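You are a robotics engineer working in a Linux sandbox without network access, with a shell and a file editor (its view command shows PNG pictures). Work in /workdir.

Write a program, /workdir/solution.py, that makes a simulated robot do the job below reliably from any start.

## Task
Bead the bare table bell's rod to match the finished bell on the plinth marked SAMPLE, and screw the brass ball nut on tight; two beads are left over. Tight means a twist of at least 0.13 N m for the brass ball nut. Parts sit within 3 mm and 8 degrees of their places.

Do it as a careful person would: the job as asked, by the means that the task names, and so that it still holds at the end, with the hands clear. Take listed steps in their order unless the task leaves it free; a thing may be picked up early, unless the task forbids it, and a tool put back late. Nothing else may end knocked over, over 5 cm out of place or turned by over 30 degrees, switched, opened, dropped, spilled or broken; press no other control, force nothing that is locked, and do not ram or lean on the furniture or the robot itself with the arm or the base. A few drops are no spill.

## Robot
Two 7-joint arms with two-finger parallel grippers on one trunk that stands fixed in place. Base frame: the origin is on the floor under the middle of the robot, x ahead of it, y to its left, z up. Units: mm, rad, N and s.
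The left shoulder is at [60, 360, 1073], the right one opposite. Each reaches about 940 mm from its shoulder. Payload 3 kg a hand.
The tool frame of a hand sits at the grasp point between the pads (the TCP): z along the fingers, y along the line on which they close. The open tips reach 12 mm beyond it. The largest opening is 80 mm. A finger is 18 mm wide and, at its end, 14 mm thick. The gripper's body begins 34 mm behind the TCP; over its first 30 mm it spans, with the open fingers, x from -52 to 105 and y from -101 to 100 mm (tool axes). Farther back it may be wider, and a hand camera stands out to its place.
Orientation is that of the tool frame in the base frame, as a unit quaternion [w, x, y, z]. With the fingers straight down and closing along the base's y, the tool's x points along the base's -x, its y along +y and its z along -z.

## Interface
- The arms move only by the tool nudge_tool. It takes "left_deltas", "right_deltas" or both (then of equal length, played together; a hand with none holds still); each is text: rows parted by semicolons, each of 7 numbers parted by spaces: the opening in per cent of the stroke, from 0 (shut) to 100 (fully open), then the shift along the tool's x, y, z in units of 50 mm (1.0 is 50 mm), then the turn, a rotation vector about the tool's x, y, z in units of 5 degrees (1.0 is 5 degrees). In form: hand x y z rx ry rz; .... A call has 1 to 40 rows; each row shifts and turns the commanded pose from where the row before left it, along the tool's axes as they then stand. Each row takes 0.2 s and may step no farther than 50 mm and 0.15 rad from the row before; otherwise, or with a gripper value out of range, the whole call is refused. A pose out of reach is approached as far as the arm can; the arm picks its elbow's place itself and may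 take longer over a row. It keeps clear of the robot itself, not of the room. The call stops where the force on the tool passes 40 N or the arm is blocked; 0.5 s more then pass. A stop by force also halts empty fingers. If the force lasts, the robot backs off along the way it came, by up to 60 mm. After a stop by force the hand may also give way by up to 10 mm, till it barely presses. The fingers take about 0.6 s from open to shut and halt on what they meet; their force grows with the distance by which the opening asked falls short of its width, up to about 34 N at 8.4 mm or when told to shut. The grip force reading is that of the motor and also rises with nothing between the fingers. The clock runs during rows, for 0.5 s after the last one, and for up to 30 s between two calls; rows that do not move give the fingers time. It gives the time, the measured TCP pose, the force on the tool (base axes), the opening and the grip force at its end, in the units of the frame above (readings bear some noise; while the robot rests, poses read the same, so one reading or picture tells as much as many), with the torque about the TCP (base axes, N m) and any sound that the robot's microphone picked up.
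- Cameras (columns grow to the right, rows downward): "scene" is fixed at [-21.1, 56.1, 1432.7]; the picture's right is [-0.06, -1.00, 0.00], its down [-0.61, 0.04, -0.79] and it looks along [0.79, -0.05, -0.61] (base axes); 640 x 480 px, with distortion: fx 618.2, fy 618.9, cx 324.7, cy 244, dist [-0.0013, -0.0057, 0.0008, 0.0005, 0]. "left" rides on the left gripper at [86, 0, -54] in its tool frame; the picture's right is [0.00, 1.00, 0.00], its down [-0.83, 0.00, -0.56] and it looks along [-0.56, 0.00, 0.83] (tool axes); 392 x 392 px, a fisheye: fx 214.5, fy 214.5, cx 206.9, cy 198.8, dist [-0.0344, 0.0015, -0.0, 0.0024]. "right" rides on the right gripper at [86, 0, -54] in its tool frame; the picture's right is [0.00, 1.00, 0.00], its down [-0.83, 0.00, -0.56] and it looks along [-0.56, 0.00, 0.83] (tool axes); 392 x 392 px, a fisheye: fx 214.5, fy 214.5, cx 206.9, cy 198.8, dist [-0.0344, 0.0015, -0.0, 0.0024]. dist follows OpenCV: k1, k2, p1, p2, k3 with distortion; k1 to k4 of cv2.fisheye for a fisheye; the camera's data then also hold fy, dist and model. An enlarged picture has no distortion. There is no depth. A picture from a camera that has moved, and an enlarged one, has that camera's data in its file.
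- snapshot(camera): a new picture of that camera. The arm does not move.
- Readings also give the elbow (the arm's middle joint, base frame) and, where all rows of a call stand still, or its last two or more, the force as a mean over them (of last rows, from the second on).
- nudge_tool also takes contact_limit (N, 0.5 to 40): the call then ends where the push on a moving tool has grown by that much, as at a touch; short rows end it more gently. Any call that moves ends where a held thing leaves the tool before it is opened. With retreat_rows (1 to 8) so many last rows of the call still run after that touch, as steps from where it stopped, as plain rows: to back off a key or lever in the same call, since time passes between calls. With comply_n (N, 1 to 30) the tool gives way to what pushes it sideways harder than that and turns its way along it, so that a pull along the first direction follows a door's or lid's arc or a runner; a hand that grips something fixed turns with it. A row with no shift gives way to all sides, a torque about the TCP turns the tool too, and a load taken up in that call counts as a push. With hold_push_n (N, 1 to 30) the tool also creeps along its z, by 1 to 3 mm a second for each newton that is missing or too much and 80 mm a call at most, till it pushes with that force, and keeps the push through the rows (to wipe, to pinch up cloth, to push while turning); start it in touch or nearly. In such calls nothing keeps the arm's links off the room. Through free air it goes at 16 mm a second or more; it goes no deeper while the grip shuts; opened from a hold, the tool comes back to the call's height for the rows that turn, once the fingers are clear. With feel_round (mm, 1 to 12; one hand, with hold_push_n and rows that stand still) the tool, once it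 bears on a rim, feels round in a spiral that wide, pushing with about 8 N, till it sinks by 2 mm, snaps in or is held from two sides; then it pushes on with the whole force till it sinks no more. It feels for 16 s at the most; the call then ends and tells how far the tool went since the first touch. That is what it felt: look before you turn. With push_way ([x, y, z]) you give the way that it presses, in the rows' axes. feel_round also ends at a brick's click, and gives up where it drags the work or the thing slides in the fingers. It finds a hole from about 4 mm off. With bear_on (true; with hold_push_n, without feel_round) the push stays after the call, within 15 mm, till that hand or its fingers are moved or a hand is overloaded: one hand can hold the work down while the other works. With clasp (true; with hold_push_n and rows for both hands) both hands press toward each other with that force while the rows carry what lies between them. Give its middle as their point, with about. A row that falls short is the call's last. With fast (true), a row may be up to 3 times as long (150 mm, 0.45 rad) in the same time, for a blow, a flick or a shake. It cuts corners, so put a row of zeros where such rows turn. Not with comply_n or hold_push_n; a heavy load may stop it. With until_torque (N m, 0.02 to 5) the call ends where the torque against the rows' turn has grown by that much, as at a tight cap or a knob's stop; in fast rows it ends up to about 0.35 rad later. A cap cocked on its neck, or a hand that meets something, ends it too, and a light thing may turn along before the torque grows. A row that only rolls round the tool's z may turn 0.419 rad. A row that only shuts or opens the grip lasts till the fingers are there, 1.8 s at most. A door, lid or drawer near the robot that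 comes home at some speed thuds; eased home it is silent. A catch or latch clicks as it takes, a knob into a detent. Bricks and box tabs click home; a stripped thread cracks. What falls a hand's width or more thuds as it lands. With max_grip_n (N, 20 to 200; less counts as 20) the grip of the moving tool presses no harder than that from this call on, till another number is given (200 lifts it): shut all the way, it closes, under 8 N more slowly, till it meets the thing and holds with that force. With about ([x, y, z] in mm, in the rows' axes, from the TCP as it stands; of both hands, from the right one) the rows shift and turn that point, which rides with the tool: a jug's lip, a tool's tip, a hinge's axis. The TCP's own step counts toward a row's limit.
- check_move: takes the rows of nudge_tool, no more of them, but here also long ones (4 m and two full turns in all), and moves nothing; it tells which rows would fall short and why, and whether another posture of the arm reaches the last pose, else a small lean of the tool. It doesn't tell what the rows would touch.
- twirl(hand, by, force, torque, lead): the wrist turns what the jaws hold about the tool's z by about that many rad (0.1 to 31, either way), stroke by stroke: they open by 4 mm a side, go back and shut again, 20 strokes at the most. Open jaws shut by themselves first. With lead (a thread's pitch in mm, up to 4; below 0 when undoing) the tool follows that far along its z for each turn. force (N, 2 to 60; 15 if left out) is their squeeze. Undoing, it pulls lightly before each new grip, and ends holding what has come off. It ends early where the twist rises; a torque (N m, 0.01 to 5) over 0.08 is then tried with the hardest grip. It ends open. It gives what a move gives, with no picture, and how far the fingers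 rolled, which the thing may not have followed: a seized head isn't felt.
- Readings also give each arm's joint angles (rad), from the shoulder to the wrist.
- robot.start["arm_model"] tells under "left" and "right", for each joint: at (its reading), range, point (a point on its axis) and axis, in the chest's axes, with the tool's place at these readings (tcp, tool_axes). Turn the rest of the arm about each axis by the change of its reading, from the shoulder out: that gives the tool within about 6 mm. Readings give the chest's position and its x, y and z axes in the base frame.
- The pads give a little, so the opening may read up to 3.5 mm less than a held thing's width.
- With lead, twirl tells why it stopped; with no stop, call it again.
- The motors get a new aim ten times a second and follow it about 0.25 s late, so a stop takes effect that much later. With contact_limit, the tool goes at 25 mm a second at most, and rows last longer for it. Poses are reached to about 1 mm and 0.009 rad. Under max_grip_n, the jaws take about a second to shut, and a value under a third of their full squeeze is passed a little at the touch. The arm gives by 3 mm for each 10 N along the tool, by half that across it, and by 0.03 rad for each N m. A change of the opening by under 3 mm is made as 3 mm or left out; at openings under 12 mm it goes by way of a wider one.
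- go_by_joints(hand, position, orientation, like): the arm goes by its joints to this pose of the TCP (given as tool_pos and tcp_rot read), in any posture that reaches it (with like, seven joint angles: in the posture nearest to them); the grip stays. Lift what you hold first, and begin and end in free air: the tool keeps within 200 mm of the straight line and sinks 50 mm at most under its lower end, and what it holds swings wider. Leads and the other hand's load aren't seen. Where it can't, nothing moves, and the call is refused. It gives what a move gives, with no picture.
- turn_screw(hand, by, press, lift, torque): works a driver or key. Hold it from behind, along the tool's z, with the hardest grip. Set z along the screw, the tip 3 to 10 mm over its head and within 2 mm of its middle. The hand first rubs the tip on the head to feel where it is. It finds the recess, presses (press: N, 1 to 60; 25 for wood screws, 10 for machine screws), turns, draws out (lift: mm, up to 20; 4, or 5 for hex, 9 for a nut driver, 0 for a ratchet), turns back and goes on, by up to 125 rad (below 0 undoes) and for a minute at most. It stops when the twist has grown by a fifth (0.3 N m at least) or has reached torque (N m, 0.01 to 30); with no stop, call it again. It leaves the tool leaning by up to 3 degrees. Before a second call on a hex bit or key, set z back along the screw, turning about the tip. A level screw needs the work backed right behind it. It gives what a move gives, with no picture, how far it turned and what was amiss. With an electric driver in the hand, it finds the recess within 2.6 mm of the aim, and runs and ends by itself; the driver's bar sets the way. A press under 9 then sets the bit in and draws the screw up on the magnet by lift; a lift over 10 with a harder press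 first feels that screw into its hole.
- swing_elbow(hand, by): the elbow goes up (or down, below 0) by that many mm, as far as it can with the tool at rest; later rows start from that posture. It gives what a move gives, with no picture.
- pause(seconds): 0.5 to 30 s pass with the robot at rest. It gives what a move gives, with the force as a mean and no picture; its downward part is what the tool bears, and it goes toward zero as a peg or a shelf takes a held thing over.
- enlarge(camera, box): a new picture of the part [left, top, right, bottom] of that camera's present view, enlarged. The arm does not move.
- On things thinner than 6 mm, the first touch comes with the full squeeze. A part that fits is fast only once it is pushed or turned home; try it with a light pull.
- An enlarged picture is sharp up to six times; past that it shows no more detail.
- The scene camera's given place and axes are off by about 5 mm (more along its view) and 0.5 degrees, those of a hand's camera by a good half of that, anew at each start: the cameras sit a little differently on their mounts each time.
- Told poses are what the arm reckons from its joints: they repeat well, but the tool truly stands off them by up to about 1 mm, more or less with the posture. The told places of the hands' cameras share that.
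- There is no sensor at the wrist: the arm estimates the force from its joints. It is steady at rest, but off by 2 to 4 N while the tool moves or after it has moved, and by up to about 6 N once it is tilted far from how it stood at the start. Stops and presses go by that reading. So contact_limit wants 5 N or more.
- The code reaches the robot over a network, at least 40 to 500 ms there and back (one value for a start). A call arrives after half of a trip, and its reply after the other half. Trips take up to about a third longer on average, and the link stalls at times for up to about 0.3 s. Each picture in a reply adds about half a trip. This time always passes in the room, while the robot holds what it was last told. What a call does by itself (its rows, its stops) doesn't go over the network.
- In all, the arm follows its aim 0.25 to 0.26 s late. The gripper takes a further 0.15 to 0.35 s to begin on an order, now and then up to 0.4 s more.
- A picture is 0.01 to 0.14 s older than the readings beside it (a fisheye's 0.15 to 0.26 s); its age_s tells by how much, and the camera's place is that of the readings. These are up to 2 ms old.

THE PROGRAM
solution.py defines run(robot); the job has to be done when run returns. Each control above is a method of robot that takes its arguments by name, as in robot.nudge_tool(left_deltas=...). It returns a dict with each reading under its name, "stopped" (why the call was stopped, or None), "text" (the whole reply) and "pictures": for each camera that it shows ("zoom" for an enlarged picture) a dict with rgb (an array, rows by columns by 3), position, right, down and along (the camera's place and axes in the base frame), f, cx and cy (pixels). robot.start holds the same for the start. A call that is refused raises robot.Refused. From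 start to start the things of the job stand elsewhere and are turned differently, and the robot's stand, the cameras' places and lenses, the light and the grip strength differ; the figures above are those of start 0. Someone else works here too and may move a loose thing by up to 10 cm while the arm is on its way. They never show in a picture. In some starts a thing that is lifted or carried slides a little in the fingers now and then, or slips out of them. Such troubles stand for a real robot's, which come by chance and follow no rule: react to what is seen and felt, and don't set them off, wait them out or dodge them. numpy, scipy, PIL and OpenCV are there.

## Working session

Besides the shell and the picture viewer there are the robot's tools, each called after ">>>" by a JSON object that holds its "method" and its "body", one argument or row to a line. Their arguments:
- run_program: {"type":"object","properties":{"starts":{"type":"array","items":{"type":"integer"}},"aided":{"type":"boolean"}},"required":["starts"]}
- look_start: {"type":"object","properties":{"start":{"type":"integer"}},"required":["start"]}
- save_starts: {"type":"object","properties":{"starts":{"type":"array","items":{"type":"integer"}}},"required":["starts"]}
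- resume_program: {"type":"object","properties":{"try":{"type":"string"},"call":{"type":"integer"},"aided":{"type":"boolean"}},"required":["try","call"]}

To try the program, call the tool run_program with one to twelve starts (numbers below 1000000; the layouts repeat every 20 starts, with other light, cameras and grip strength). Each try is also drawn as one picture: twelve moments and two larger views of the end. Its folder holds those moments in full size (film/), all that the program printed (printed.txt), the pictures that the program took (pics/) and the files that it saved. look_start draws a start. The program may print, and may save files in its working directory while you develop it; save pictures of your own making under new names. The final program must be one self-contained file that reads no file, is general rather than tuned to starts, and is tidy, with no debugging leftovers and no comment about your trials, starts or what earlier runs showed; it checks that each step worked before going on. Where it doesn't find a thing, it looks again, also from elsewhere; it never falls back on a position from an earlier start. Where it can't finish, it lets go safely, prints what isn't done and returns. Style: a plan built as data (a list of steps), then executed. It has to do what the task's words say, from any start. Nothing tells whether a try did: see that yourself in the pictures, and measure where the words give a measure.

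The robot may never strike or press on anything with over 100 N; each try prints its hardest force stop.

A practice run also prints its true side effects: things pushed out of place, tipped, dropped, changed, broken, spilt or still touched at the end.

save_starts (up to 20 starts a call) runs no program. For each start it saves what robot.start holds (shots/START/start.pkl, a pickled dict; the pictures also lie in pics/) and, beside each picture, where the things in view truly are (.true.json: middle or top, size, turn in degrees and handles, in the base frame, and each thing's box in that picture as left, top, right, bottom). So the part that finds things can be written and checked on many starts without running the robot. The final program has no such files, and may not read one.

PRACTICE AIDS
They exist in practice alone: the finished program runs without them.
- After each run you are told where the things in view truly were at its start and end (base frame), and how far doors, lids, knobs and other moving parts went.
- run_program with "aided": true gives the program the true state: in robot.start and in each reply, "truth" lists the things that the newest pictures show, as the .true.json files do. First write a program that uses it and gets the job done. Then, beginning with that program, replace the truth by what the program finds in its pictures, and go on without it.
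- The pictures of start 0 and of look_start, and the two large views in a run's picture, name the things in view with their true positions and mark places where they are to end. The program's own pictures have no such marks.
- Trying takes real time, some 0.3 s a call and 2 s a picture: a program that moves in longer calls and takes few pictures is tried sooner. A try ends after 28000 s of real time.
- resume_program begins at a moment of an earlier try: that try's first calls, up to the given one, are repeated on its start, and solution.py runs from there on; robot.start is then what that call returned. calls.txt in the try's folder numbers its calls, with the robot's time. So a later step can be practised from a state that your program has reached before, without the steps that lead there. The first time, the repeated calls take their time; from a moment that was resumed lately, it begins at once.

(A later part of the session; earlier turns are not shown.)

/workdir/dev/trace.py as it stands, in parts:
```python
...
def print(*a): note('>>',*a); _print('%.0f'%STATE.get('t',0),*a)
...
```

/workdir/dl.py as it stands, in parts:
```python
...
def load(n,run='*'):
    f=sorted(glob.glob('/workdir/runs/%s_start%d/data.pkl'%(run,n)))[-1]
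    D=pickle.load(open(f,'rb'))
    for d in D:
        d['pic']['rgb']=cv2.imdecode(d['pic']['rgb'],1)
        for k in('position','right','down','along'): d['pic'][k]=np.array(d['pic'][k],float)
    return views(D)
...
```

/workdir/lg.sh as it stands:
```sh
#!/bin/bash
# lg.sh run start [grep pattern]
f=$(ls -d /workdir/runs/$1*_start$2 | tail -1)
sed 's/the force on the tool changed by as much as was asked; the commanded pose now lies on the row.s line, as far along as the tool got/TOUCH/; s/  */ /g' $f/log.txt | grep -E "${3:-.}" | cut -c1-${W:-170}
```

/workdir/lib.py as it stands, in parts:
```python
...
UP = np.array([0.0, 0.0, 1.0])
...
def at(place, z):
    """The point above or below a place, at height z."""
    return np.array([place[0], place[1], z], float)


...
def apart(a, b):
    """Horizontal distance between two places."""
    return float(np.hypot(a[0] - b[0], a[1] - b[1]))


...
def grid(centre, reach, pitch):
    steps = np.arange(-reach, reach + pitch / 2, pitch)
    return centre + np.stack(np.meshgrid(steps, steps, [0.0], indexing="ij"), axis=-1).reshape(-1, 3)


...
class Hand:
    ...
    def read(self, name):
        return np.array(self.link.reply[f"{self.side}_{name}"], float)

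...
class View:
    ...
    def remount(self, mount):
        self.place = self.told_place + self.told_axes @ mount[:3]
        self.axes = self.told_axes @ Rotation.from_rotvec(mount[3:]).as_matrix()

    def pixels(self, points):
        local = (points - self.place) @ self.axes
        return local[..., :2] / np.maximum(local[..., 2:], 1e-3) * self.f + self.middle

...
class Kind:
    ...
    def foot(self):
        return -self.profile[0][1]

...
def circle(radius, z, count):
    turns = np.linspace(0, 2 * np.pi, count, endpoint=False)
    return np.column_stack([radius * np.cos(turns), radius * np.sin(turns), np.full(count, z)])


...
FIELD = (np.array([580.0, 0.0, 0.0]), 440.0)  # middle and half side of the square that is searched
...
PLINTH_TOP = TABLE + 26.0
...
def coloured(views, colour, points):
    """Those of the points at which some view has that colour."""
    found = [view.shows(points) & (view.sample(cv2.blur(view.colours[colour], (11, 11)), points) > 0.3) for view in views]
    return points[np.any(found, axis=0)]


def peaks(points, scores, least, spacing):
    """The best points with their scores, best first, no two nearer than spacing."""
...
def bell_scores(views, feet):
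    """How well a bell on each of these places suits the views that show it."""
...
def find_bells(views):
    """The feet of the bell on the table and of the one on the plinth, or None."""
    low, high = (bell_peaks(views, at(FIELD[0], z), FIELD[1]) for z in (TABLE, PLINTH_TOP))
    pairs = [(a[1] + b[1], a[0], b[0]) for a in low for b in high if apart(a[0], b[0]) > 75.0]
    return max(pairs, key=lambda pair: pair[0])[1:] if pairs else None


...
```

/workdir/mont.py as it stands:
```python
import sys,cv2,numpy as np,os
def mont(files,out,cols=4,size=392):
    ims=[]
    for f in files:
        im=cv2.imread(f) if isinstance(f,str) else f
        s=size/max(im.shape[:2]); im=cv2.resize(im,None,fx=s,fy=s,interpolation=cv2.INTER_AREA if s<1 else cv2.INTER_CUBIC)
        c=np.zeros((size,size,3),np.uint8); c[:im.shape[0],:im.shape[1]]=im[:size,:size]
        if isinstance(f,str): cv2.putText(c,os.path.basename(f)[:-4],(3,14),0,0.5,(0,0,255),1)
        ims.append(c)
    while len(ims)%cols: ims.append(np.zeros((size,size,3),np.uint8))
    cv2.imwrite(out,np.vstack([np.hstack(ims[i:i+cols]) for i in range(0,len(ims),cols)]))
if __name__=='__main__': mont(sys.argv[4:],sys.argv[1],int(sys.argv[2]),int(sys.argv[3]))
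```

>>> {"method": "run_program", "body": {
  "starts": [36,54,55,56,57,58],
  "aided": true
}}

```text
start 36: the program ran to its end; ended at 154 s after 106 calls; force stops 0; side effects: none; picture: runs/036_start36/film.png
truly, at the start (base frame, mm): bare table bell middle [598.0, -79.0, 835.0], turned -94.0 degrees; brass collar middle [655.0, 292.0, 765.0], turned 152.0 degrees; large red bead middle [543.0, 253.0, 771.0], turned 10.0 degrees; white disc bead middle [549.0, 200.0, 765.0], turned 30.0 degrees; teal faceted bead middle [705.0, 125.0, 778.0], turned 104.0 degrees; white disc bead middle [699.0, 70.0, 773.0], turned -5.0 degrees; small yellow bead middle [516.0, 109.0, 767.0], turned -175.0 degrees; brass ball nut middle [519.0, 54.0, 770.0], turned -179.0 degrees; finished sample bell middle [676.0, -190.0, 868.0], turned -95.0 degrees; sample plinth middle [676.0, -190.0, 773.0], turned -95.0 degrees; gift tag middle [830.0, -212.0, 760.0], turned 0.0 degrees; trinket dish middle [805.0, -95.0, 772.0], turned -90.0 degrees; purple faceted bead middle [625.0, 149.0, 778.0], turned -90.0 degrees; small blue bead middle [571.0, 41.0, 775.0], turned -90.0 degrees; rubber stamp middle [915.0, -75.0, 799.0], turned 0.0 degrees; trinket dish middle [805.0, 25.0, 772.0], turned -90.0 degrees
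truly, at the end (base frame, mm): bare table bell middle [598.0, -79.0, 835.0], turned -94.0 degrees; brass collar middle [655.0, 292.0, 765.0], turned 152.0 degrees; large red bead middle [543.0, 253.0, 771.0], turned 10.0 degrees; white disc bead middle [549.0, 200.0, 765.0], turned 30.0 degrees; teal faceted bead middle [705.0, 125.0, 778.0], turned 104.0 degrees; white disc bead middle [699.0, 70.0, 773.0], turned -5.0 degrees; small yellow bead middle [516.0, 109.0, 767.0], turned -175.0 degrees; brass ball nut middle [519.0, 54.0, 770.0], turned -179.0 degrees; finished sample bell middle [676.0, -190.0, 868.0], turned -95.0 degrees; small blue bead middle [571.0, 41.0, 775.0], turned -90.0 degrees; sample plinth middle [676.0, -190.0, 773.0], turned -95.0 degrees; green bead board middle [625.0, 95.0, 764.0], turned -90.0 degrees; trinket dish middle [805.0, -95.0, 772.0], turned -90.0 degrees; purple faceted bead middle [625.0, 149.0, 778.0], turned -90.0 degrees; trinket dish middle [805.0, 25.0, 772.0], turned -90.0 degrees; gift tag middle [830.0, -212.0, 760.0], turned 0.0 degrees
truly, parts that move: kitchen scale tare button slides from 0 (shut) to 2 (open) mm: -0 at the start, -0 to -0 on the way, -0 at the end
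103 read the sample: the beads do not show plainly
128 The sample has, from the bottom: brass collar, red bead, white disc, teal bead, white disc, yellow bead
154 bare None

start 54: the program ran to its end; ended at 93 s after 74 calls; force stops 0; side effects: none; picture: runs/036_start54/film.png
truly, at the start (base frame, mm): bare table bell middle [469.0, -103.0, 835.0], turned -91.0 degrees; brass collar middle [381.0, -97.0, 765.0], turned 116.0 degrees; large red bead middle [527.0, 166.0, 771.0], turned -46.0 degrees; white disc bead middle [386.0, 95.0, 769.0], turned 129.0 degrees; teal faceted bead middle [522.0, 34.0, 778.0], turned -77.0 degrees; white disc bead middle [574.0, -16.0, 765.0], turned 25.0 degrees; small yellow bead middle [358.0, 41.0, 767.0], turned 35.0 degrees; brass ball nut middle [377.0, -169.0, 770.0], turned 37.0 degrees; finished sample bell middle [518.0, -219.0, 868.0], turned -94.0 degrees; sample plinth middle [518.0, -219.0, 773.0], turned -94.0 degrees; kitchen scale middle [730.0, 130.0, 769.0], turned -90.0 degrees; kitchen scale tare button middle [644.0, 75.0, 779.0], slid to -0.0 (shut 0.0, open 2.0); purple faceted bead middle [475.0, 99.0, 778.0], turned -90.0 degrees; bangle middle [810.0, 265.0, 762.0], turned -90.0 degrees; trinket dish middle [655.0, -145.0, 772.0], turned -90.0 degrees; gift tag middle [680.0, -262.0, 760.0], turned 0.0 degrees
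truly, at the end (base frame, mm): bare table bell middle [469.0, -103.0, 835.0], turned -91.0 degrees; brass collar middle [381.0, -97.0, 765.0], turned 116.0 degrees; large red bead middle [527.0, 166.0, 771.0], turned -46.0 degrees; white disc bead middle [386.0, 95.0, 769.0], turned 129.0 degrees; teal faceted bead middle [522.0, 34.0, 778.0], turned -77.0 degrees; white disc bead middle [574.0, -16.0, 765.0], turned 25.0 degrees; small yellow bead middle [358.0, 41.0, 767.0], turned 35.0 degrees; brass ball nut middle [377.0, -169.0, 770.0], turned 37.0 degrees; finished sample bell middle [518.0, -219.0, 868.0], turned -94.0 degrees; small blue bead middle [421.0, -9.0, 775.0], turned -90.0 degrees; sample plinth middle [518.0, -219.0, 773.0], turned -94.0 degrees; green bead board middle [475.0, 45.0, 764.0], turned -90.0 degrees; trinket dish middle [655.0, -145.0, 772.0], turned -90.0 degrees; purple faceted bead middle [475.0, 99.0, 778.0], turned -90.0 degrees; trinket dish middle [655.0, -25.0, 772.0], turned -90.0 degrees; kitchen scale tare button middle [644.0, 75.0, 779.0], slid to -0.0 (shut 0.0, open 2.0)
truly, parts that move: kitchen scale tare button slides from 0 (shut) to 2 (open) mm: -0 at the start, -0 to -0 on the way, -0 at the end
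69 The sample has, from the bottom: brass collar, red bead, white disc, teal bead, white disc, yellow bead
93 bare None

start 55: the program ran to its end; ended at 91 s after 74 calls; force stops 0; side effects: none; picture: runs/036_start55/film.png
truly, at the start (base frame, mm): bare table bell middle [449.0, -152.0, 835.0], turned -17.0 degrees; brass collar middle [473.0, 132.0, 765.0], turned -94.0 degrees; large red bead middle [573.0, 29.0, 771.0], turned 38.0 degrees; white disc bead middle [529.0, 199.0, 765.0], turned 24.0 degrees; teal faceted bead middle [529.0, -5.0, 778.0], turned -90.0 degrees; white disc bead middle [529.0, -79.0, 773.0], turned -172.0 degrees; small yellow bead middle [359.0, 18.0, 767.0], turned -76.0 degrees; brass ball nut middle [519.0, 132.0, 770.0], turned -14.0 degrees; finished sample bell middle [430.0, -296.0, 868.0], turned -75.0 degrees; sample plinth middle [430.0, -296.0, 773.0], turned -75.0 degrees; gift tag middle [680.0, -312.0, 760.0], turned 0.0 degrees; trinket dish middle [655.0, -195.0, 772.0], turned -90.0 degrees; purple faceted bead middle [475.0, 49.0, 778.0], turned -90.0 degrees; kitchen scale tare button middle [644.0, 25.0, 779.0], slid to -0.0 (shut 0.0, open 2.0); small blue bead middle [421.0, -59.0, 775.0], turned -90.0 degrees; green bead board middle [475.0, -5.0, 764.0], turned -90.0 degrees
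truly, at the end (base frame, mm): bare table bell middle [449.0, -152.0, 835.0], turned -17.0 degrees; brass collar middle [473.0, 132.0, 765.0], turned -94.0 degrees; large red bead middle [573.0, 29.0, 771.0], turned 38.0 degrees; white disc bead middle [529.0, 199.0, 765.0], turned 24.0 degrees; teal faceted bead middle [529.0, -5.0, 778.0], turned -90.0 degrees; white disc bead middle [529.0, -79.0, 773.0], turned -172.0 degrees; small yellow bead middle [359.0, 18.0, 767.0], turned -76.0 degrees; brass ball nut middle [519.0, 132.0, 770.0], turned -14.0 degrees; finished sample bell middle [430.0, -296.0, 868.0], turned -75.0 degrees; small blue bead middle [421.0, -59.0, 775.0], turned -90.0 degrees; sample plinth middle [430.0, -296.0, 773.0], turned -75.0 degrees; green bead board middle [475.0, -5.0, 764.0], turned -90.0 degrees; purple faceted bead middle [475.0, 49.0, 778.0], turned -90.0 degrees; trinket dish middle [655.0, -195.0, 772.0], turned -90.0 degrees; trinket dish middle [655.0, -75.0, 772.0], turned -90.0 degrees; kitchen scale tare button middle [644.0, 25.0, 779.0], slid to -0.0 (shut 0.0, open 2.0)
truly, parts that move: kitchen scale tare button slides from 0 (shut) to 2 (open) mm: -0 at the start, -0 to -0 on the way, -0 at the end
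67 The sample has, from the bottom: brass collar, red bead, white disc, teal bead, white disc, yellow bead
91 bare None

start 56: the program ran to its end; ended at 135 s after 74 calls; force stops 0; side effects: none; picture: runs/036_start56/film.png
truly, at the start (base frame, mm): bare table bell middle [598.0, -79.0, 835.0], turned -94.0 degrees; brass collar middle [655.0, 292.0, 765.0], turned 152.0 degrees; large red bead middle [543.0, 253.0, 771.0], turned 10.0 degrees; white disc bead middle [549.0, 200.0, 765.0], turned 30.0 degrees; teal faceted bead middle [705.0, 125.0, 778.0], turned 104.0 degrees; white disc bead middle [699.0, 70.0, 773.0], turned -5.0 degrees; small yellow bead middle [516.0, 109.0, 767.0], turned -175.0 degrees; brass ball nut middle [519.0, 54.0, 770.0], turned -179.0 degrees; purple faceted bead middle [625.0, 149.0, 778.0], turned -90.0 degrees; finished sample bell middle [676.0, -190.0, 868.0], turned -95.0 degrees; green bead board middle [625.0, 95.0, 764.0], turned -90.0 degrees; small blue bead middle [571.0, 41.0, 775.0], turned -90.0 degrees; sample plinth middle [676.0, -190.0, 773.0], turned -95.0 degrees; kitchen scale tare button middle [794.0, 125.0, 779.0], slid to -0.0 (shut 0.0, open 2.0)
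truly, at the end (base frame, mm): bare table bell middle [598.0, -79.0, 835.0], turned -94.0 degrees; brass collar middle [655.0, 292.0, 765.0], turned 152.0 degrees; large red bead middle [543.0, 253.0, 771.0], turned 10.0 degrees; white disc bead middle [549.0, 200.0, 765.0], turned 30.0 degrees; teal faceted bead middle [705.0, 125.0, 778.0], turned 104.0 degrees; white disc bead middle [699.0, 70.0, 773.0], turned -5.0 degrees; small yellow bead middle [516.0, 109.0, 767.0], turned -175.0 degrees; brass ball nut middle [519.0, 54.0, 770.0], turned -179.0 degrees; finished sample bell middle [676.0, -190.0, 868.0], turned -95.0 degrees; small blue bead middle [571.0, 41.0, 775.0], turned -90.0 degrees; sample plinth middle [676.0, -190.0, 773.0], turned -95.0 degrees; green bead board middle [625.0, 95.0, 764.0], turned -90.0 degrees; trinket dish middle [805.0, -95.0, 772.0], turned -90.0 degrees; purple faceted bead middle [625.0, 149.0, 778.0], turned -90.0 degrees; trinket dish middle [805.0, 25.0, 772.0], turned -90.0 degrees; kitchen scale tare button middle [794.0, 125.0, 779.0], slid to -0.0 (shut 0.0, open 2.0)
truly, parts that move: kitchen scale tare button slides from 0 (shut) to 2 (open) mm: -0 at the start, -0 to -0 on the way, -0 at the end
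101 The sample has, from the bottom: brass collar, red bead, white disc, teal bead, white disc, yellow bead
134 bare None

start 57: the program ran to its end; ended at 101 s after 74 calls; force stops 0; side effects: none; picture: runs/036_start57/film.png
truly, at the start (base frame, mm): bare table bell middle [644.0, -157.0, 835.0], turned -28.0 degrees; brass collar middle [576.0, 67.0, 765.0], turned -176.0 degrees; large red bead middle [729.0, 148.0, 771.0], turned -76.0 degrees; white disc bead middle [632.0, 70.0, 773.0], turned -62.0 degrees; teal faceted bead middle [718.0, 3.0, 778.0], turned 16.0 degrees; white disc bead middle [693.0, -71.0, 773.0], turned 30.0 degrees; small yellow bead middle [621.0, -5.0, 775.0], turned -90.0 degrees; brass ball nut middle [741.0, -159.0, 770.0], turned -21.0 degrees; finished sample bell middle [640.0, -287.0, 868.0], turned -58.0 degrees; sample plinth middle [640.0, -287.0, 773.0], turned -58.0 degrees; small blue bead middle [621.0, -59.0, 775.0], turned -90.0 degrees; purple faceted bead middle [675.0, 49.0, 778.0], turned -90.0 degrees
truly, at the end (base frame, mm): bare table bell middle [644.0, -157.0, 835.0], turned -28.0 degrees; brass collar middle [576.0, 67.0, 765.0], turned -176.0 degrees; large red bead middle [729.0, 148.0, 771.0], turned -76.0 degrees; white disc bead middle [632.0, 70.0, 773.0], turned -62.0 degrees; teal faceted bead middle [718.0, 3.0, 778.0], turned 16.0 degrees; white disc bead middle [693.0, -71.0, 773.0], turned 30.0 degrees; small yellow bead middle [621.0, -5.0, 775.0], turned -90.0 degrees; brass ball nut middle [741.0, -159.0, 770.0], turned -21.0 degrees; finished sample bell middle [640.0, -287.0, 868.0], turned -58.0 degrees; small blue bead middle [621.0, -59.0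, 775.0], turned -90.0 degrees; sample plinth middle [640.0, -287.0, 773.0], turned -58.0 degrees; green bead board middle [675.0, -5.0, 764.0], turned -90.0 degrees; purple faceted bead middle [675.0, 49.0, 778.0], turned -90.0 degrees; trinket dish middle [855.0, -195.0, 772.0], turned -90.0 degrees; trinket dish middle [855.0, -75.0, 772.0], turned -90.0 degrees; kitchen scale tare button middle [844.0, 25.0, 779.0], slid to -0.0 (shut 0.0, open 2.0)
truly, parts that move: kitchen scale tare button slides from 0 (shut) to 2 (open) mm: -0 at the start, -0 to -0 on the way, -0 at the end
75 The sample has, from the bottom: brass collar, red bead, white disc, teal bead, white disc, yellow bead
101 bare None

start 58: the program ran to its end; ended at 130 s after 74 calls; force stops 0; side effects: none; picture: runs/036_start58/film.png
truly, at the start (base frame, mm): bare table bell middle [486.0, 2.0, 835.0], turned -78.0 degrees; brass collar middle [574.0, 260.0, 765.0], turned -172.0 degrees; large red bead middle [579.0, 199.0, 779.0], turned -90.0 degrees; white disc bead middle [401.0, 159.0, 765.0], turned 36.0 degrees; teal faceted bead middle [623.0, 134.0, 770.0], turned -59.0 degrees; white disc bead middle [588.0, 95.0, 773.0], turned -173.0 degrees; small yellow bead middle [451.0, 151.0, 775.0], turned 116.0 degrees; brass ball nut middle [485.0, 265.0, 770.0], turned -174.0 degrees; finished sample bell middle [569.0, -111.0, 868.0], turned -78.0 degrees; sample plinth middle [569.0, -111.0, 773.0], turned -78.0 degrees; purple faceted bead middle [525.0, 199.0, 778.0], turned -90.0 degrees; gift tag middle [730.0, -162.0, 760.0], turned 0.0 degrees; trinket dish middle [705.0, -45.0, 772.0], turned -90.0 degrees; green bead board middle [525.0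, 145.0, 764.0], turned -90.0 degrees; rubber stamp middle [815.0, -25.0, 799.0], turned 0.0 degrees; small blue bead middle [471.0, 91.0, 775.0], turned -90.0 degrees
truly, at the end (base frame, mm): bare table bell middle [486.0, 2.0, 835.0], turned -78.0 degrees; brass collar middle [574.0, 260.0, 765.0], turned -172.0 degrees; large red bead middle [579.0, 199.0, 779.0], turned -90.0 degrees; white disc bead middle [401.0, 159.0, 765.0], turned 36.0 degrees; teal faceted bead middle [623.0, 134.0, 770.0], turned -59.0 degrees; white disc bead middle [588.0, 95.0, 773.0], turned -173.0 degrees; small yellow bead middle [451.0, 151.0, 775.0], turned 116.0 degrees; brass ball nut middle [485.0, 265.0, 770.0], turned -174.0 degrees; finished sample bell middle [569.0, -111.0, 868.0], turned -78.0 degrees; small blue bead middle [471.0, 91.0, 775.0], turned -90.0 degrees; sample plinth middle [569.0, -111.0, 773.0], turned -78.0 degrees; green bead board middle [525.0, 145.0, 764.0], turned -90.0 degrees; purple faceted bead middle [525.0, 199.0, 778.0], turned -90.0 degrees; trinket dish middle [705.0, -45.0, 772.0], turned -90.0 degrees; trinket dish middle [705.0, 75.0, 772.0], turned -90.0 degrees; kitchen scale tare button middle [694.0, 175.0, 779.0], slid to -0.0 (shut 0.0, open 2.0)
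truly, parts that move: kitchen scale tare button slides from 0 (shut) to 2 (open) mm: -0 at the start, -0 to -0 on the way, -0 at the end
97 The sample has, from the bottom: brass collar, red bead, white disc, teal bead, white disc, yellow bead
129 bare None
```

```bash
cd /workdir; for s in 36 54 55 56 57 58; do W=130 ./lg.sh 036 $s 'on_rod|read_beads'; done; python3 - <<'EOF'
from dl import *
from mont import mont
D=load(36,'036'); I=[k for k,d in enumerate(D) if d['tag']=='read_bell']; J=[k for k,d in enumerate(D) if d['tag']=='on_rod']
mont([D[i]['v'].rgb[...,::-1].copy() for i in I+J[:2]],'v/m.png',4,392)
EOF
```

```text
 82.6 #18 read_beads <read_bell [[red bead, teal bead, purple bead, blue bead, white disc, white disc], 0.00] 
 127.6 #29 read_beads <read_bell [[brass collar, red bead, white disc, teal bead, white disc, yellow bead], 0.40] 
 138.7 #31 refine <on_rod brass collar c[594.53 -81.05 822.29] a[-0. 0. 1.] lean0 e0.13 h-0.18 
 153.9 #34 refine <on_rod brass collar c[594.38 -80.99 822.67] a[-0. 0. 1.] lean0 e0.13 h-0.18 
 69.4 #18 read_beads <read_bell [[brass collar, red bead, white disc, teal bead, white disc, yellow bead], 0.69] 
 79.7 #20 refine <on_rod brass collar c[ 468.21 -104.78 821.56] a[0. 0. 1.] lean0 e0.10 h-0.11 
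 93.3 #23 refine <on_rod brass collar c[ 467.55 -105.13 824.92] a[ 0. -0. 1.] lean0 e0.16 h-0.16 
 66.9 #18 read_beads <read_bell [[brass collar, red bead, white disc, teal bead, white disc, yellow bead], 0.69] 
 77.3 #20 refine <on_rod brass collar c[ 448.82 -152.18 826.47] a[-0. 0. 1.] lean0 e0.11 h-0.07 
 90.7 #23 refine <on_rod brass collar c[ 448.87 -152.39 826.62] a[-0. 0. 1.] lean0 e0.11 h-0.06 
 101.3 #18 read_beads <read_bell [[brass collar, red bead, white disc, teal bead, white disc, yellow bead], 0.69] 
 115.3 #20 refine <on_rod brass collar c[593.99 -78.85 823.2 ] a[0. 0. 1.] lean0 e0.17 h-0.22 
 133.7 #23 refine <on_rod brass collar c[593.88 -78.54 822.84] a[-0. 0. 1.] lean0 e0.16 h-0.24 
 75.2 #18 read_beads <read_bell [[brass collar, red bead, white disc, teal bead, white disc, yellow bead], 0.70] 
 86.6 #20 refine <on_rod brass collar c[ 646.23 -155.18 824.83] a[ 0. -0. 1.] lean0 e0.14 h-0.21 
 100.8 #23 refine <on_rod brass collar c[ 645.77 -154.24 822.4 ] a[ 0. -0. 1.] lean0 e0.18 h-0.21 
 97.0 #18 read_beads <read_bell [[brass collar, red bead, white disc, teal bead, white disc, yellow bead], 0.60] 
 110.6 #20 refine <on_rod brass collar c[486.39 3.98 827.13] a[-0. -0. 1.] lean0 e0.18 h-0.16 
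 128.9 #23 refine <on_rod brass collar c[486.6 4.23 826.23] a[ 0. -0. 1.] lean0 e0.15 h-0.14 
```

View /workdir/v/m.png

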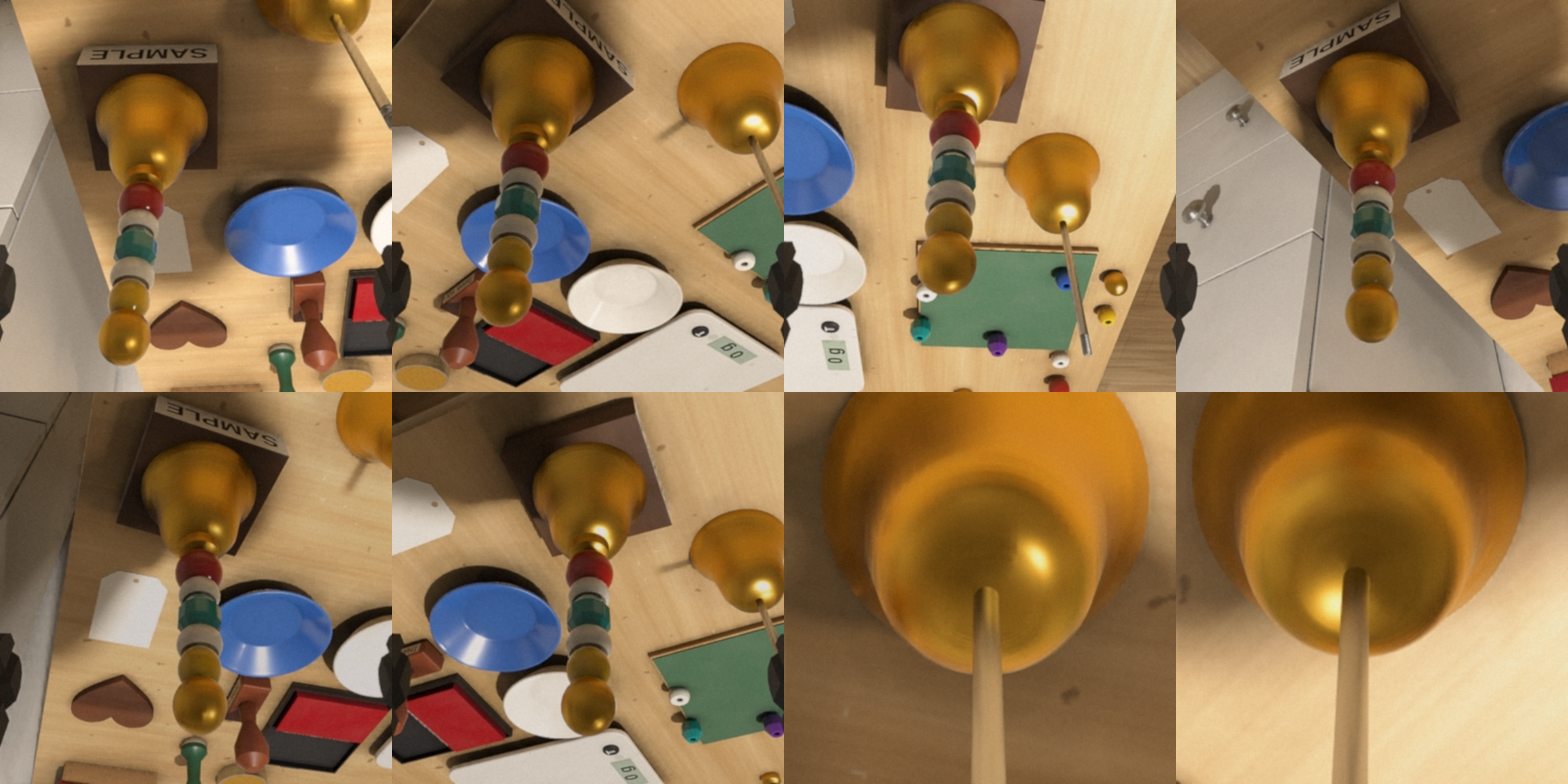

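```bash
cd /workdir && cat > t_bf.py <<'EOF'
import sys,os,re
os.environ['OMP_NUM_THREADS']='1'
from dl import *
from lib import *
np.set_printoptions(precision=1,suppress=True,linewidth=200)
for a in sys.argv[1:]:
  for f in sorted(glob.glob('runs/%s_start*'%a)):
    st=int(f.split('start')[1]); L=open(f+'/log.txt').read()
    D=pickle.load(open(f+'/data.pkl','rb')); T={}
    for d in D[:22]:
        for t in d['truth'] or []: T[t['name']]=np.array(t['centre'][:2])
    if 'finished sample bell' not in T: continue
    out=[]
    for m in list(re.finditer(r'find_bells <\w+ \[\[([^\]]*)\], \[([^\]]*)\]',L))[1:4]:
        b,s=(np.array(m[k].split(),float)[:2] for k in(1,2)); out.append('%.0f/%.0f'%(apart(b,T['bare table bell']),apart(s,T['finished sample bell'])))
    print(a,st,' '.join(out),end=' | ')
  print()
EOF
python3 t_bf.py 036 035 034 031 032; W=200 ./lg.sh 036 36 'find_bells'
```

```text
036 36 1/34 1/1 | 036 54 1/1 | 036 55 1/0 | 036 56 3/4 | 036 57 1/0 | 036 58 1/1 | 
035 30 2/2 1/1 | 035 35 1/1 3/2 | 035 36  | 035 37 2/1 1/0 | 035 38 1/1 1/1 1/0 | 035 39 1/1 2/1 | 
034 70 1/0 2/1 1/0 | 034 75 3/3 3/4 3/3 | 034 76 0/52 1/1 0/49 | 034 77 0/1 0/1 1/1 | 
031 41 1/1 3/2 | 031 42 1/0 0/0 3/0 | 031 43 1/1 2/1 4/2 | 031 51 1/1 1/1 1/1 | 031 52 2/2 3/2 | 031 53 2/1 1/0 | 
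032 60 0/1 1/0 1/1 | 032 64 2/2 2/2 2/2 | 032 67 1/1 0/1 1/1 | 032 69 1/6 1/1 1/2 | 
 27.6 #12 find_bells <read_overview [[595.47 -79.83 759.99], [ 663.01 -161.27 786. ]] 
 57.6 #15 find_bells <read_overview [[597.46 -78.84 759.99], [ 661.89 -159.37 786. ]] 
 102.6 #26 find_bells <read_overview [[598.49 -78.58 759.99], [ 676.43 -190.44 785.99]] 
```

```bash
cd /workdir && cat > t_bv.py <<'EOF'
import sys,os,re
from dl import *
from lib import *
from mont import mont
np.set_printoptions(precision=2,suppress=True,linewidth=200)
D=load(int(sys.argv[2]),sys.argv[1]); S=[d for d in D if d['tag']=='survey'][:8]; vs=[d['v'] for d in S]
m=[d for d in D if d['tag']=='read_bell' or d['tag']=='look_at'][0]['mount']
for v in vs: v.remount(m)
T=[t for d in S for t in d['truth'] if t['name']=='finished sample bell'][0]; foot=at(T['centre'],PLINTH_TOP)
feet = coloured(vs, "gold", grid(at(FIELD[0],PLINTH_TOP) + 25.0 * UP, FIELD[1], 4.0)) - 25.0 * UP
print([(p,round(s,2)) for p,s in peaks(feet, bell_scores(vs, feet), 0.2, 30.0)]); print(foot,bell_scores(vs,foot[None]),[bell_scores([v],foot[None]).round(2) for v in vs])
got=find_bells(vs)[1]; print(got,[bell_scores([v],got[None]).round(2) for v in vs]); ims=[]
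for v in vs:
    im=v.rgb[...,::-1].copy()
    for f,c in((foot,(0,255,0)),(got,(255,0,255))):
        for u in v.pixels(f+np.concatenate([circle(38,0,30),circle(23,42,20)])): cv2.circle(im,(int(np.clip(u[0],-99,999)),int(np.clip(u[1],-99,999))),1,c,-1)
    ims.append(im)
mont(ims,'v/m.png',4,392)
EOF
python3 t_bv.py 036 36; python3 t_bv.py 034 76
```

```text
[(array([ 660., -156.,  786.]), 0.54), (array([ 628., -160.,  786.]), 0.34), (array([ 684., -176.,  786.]), 0.33), (array([588., -84., 786.]), 0.32), (array([ 668., -204.,  786.]), 0.26), (array([576., -56., 786.]), 0.21)]
[ 676. -190.  786.] [0.] [array([0.]), array([0.]), array([0.]), array([0.]), array([0.]), array([0.]), array([0.]), array([0.])]
[ 661.89 -159.37  786.  ] [array([0.]), array([0.]), array([0.]), array([0.]), array([0.54]), array([0.]), array([0.]), array([0.])]
[(array([ 656., -148.,  786.]), 0.5), (array([ 680., -172.,  786.]), 0.38), (array([588., -88., 786.]), 0.34), (array([ 624., -168.,  786.]), 0.27), (array([ 828., -220.,  786.]), 0.27), (array([ 668., -208.,  786.]), 0.27), (array([576., -60., 786.]), 0.21)]
[ 676. -190.  786.] [0.] [array([0.]), array([0.]), array([0.]), array([0.]), array([0.]), array([0.]), array([0.]), array([0.])]
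[ 657.88 -147.22  786.  ] [array([0.]), array([0.]), array([0.]), array([0.]), array([0.44]), array([0.]), array([0.]), array([0.])]
```

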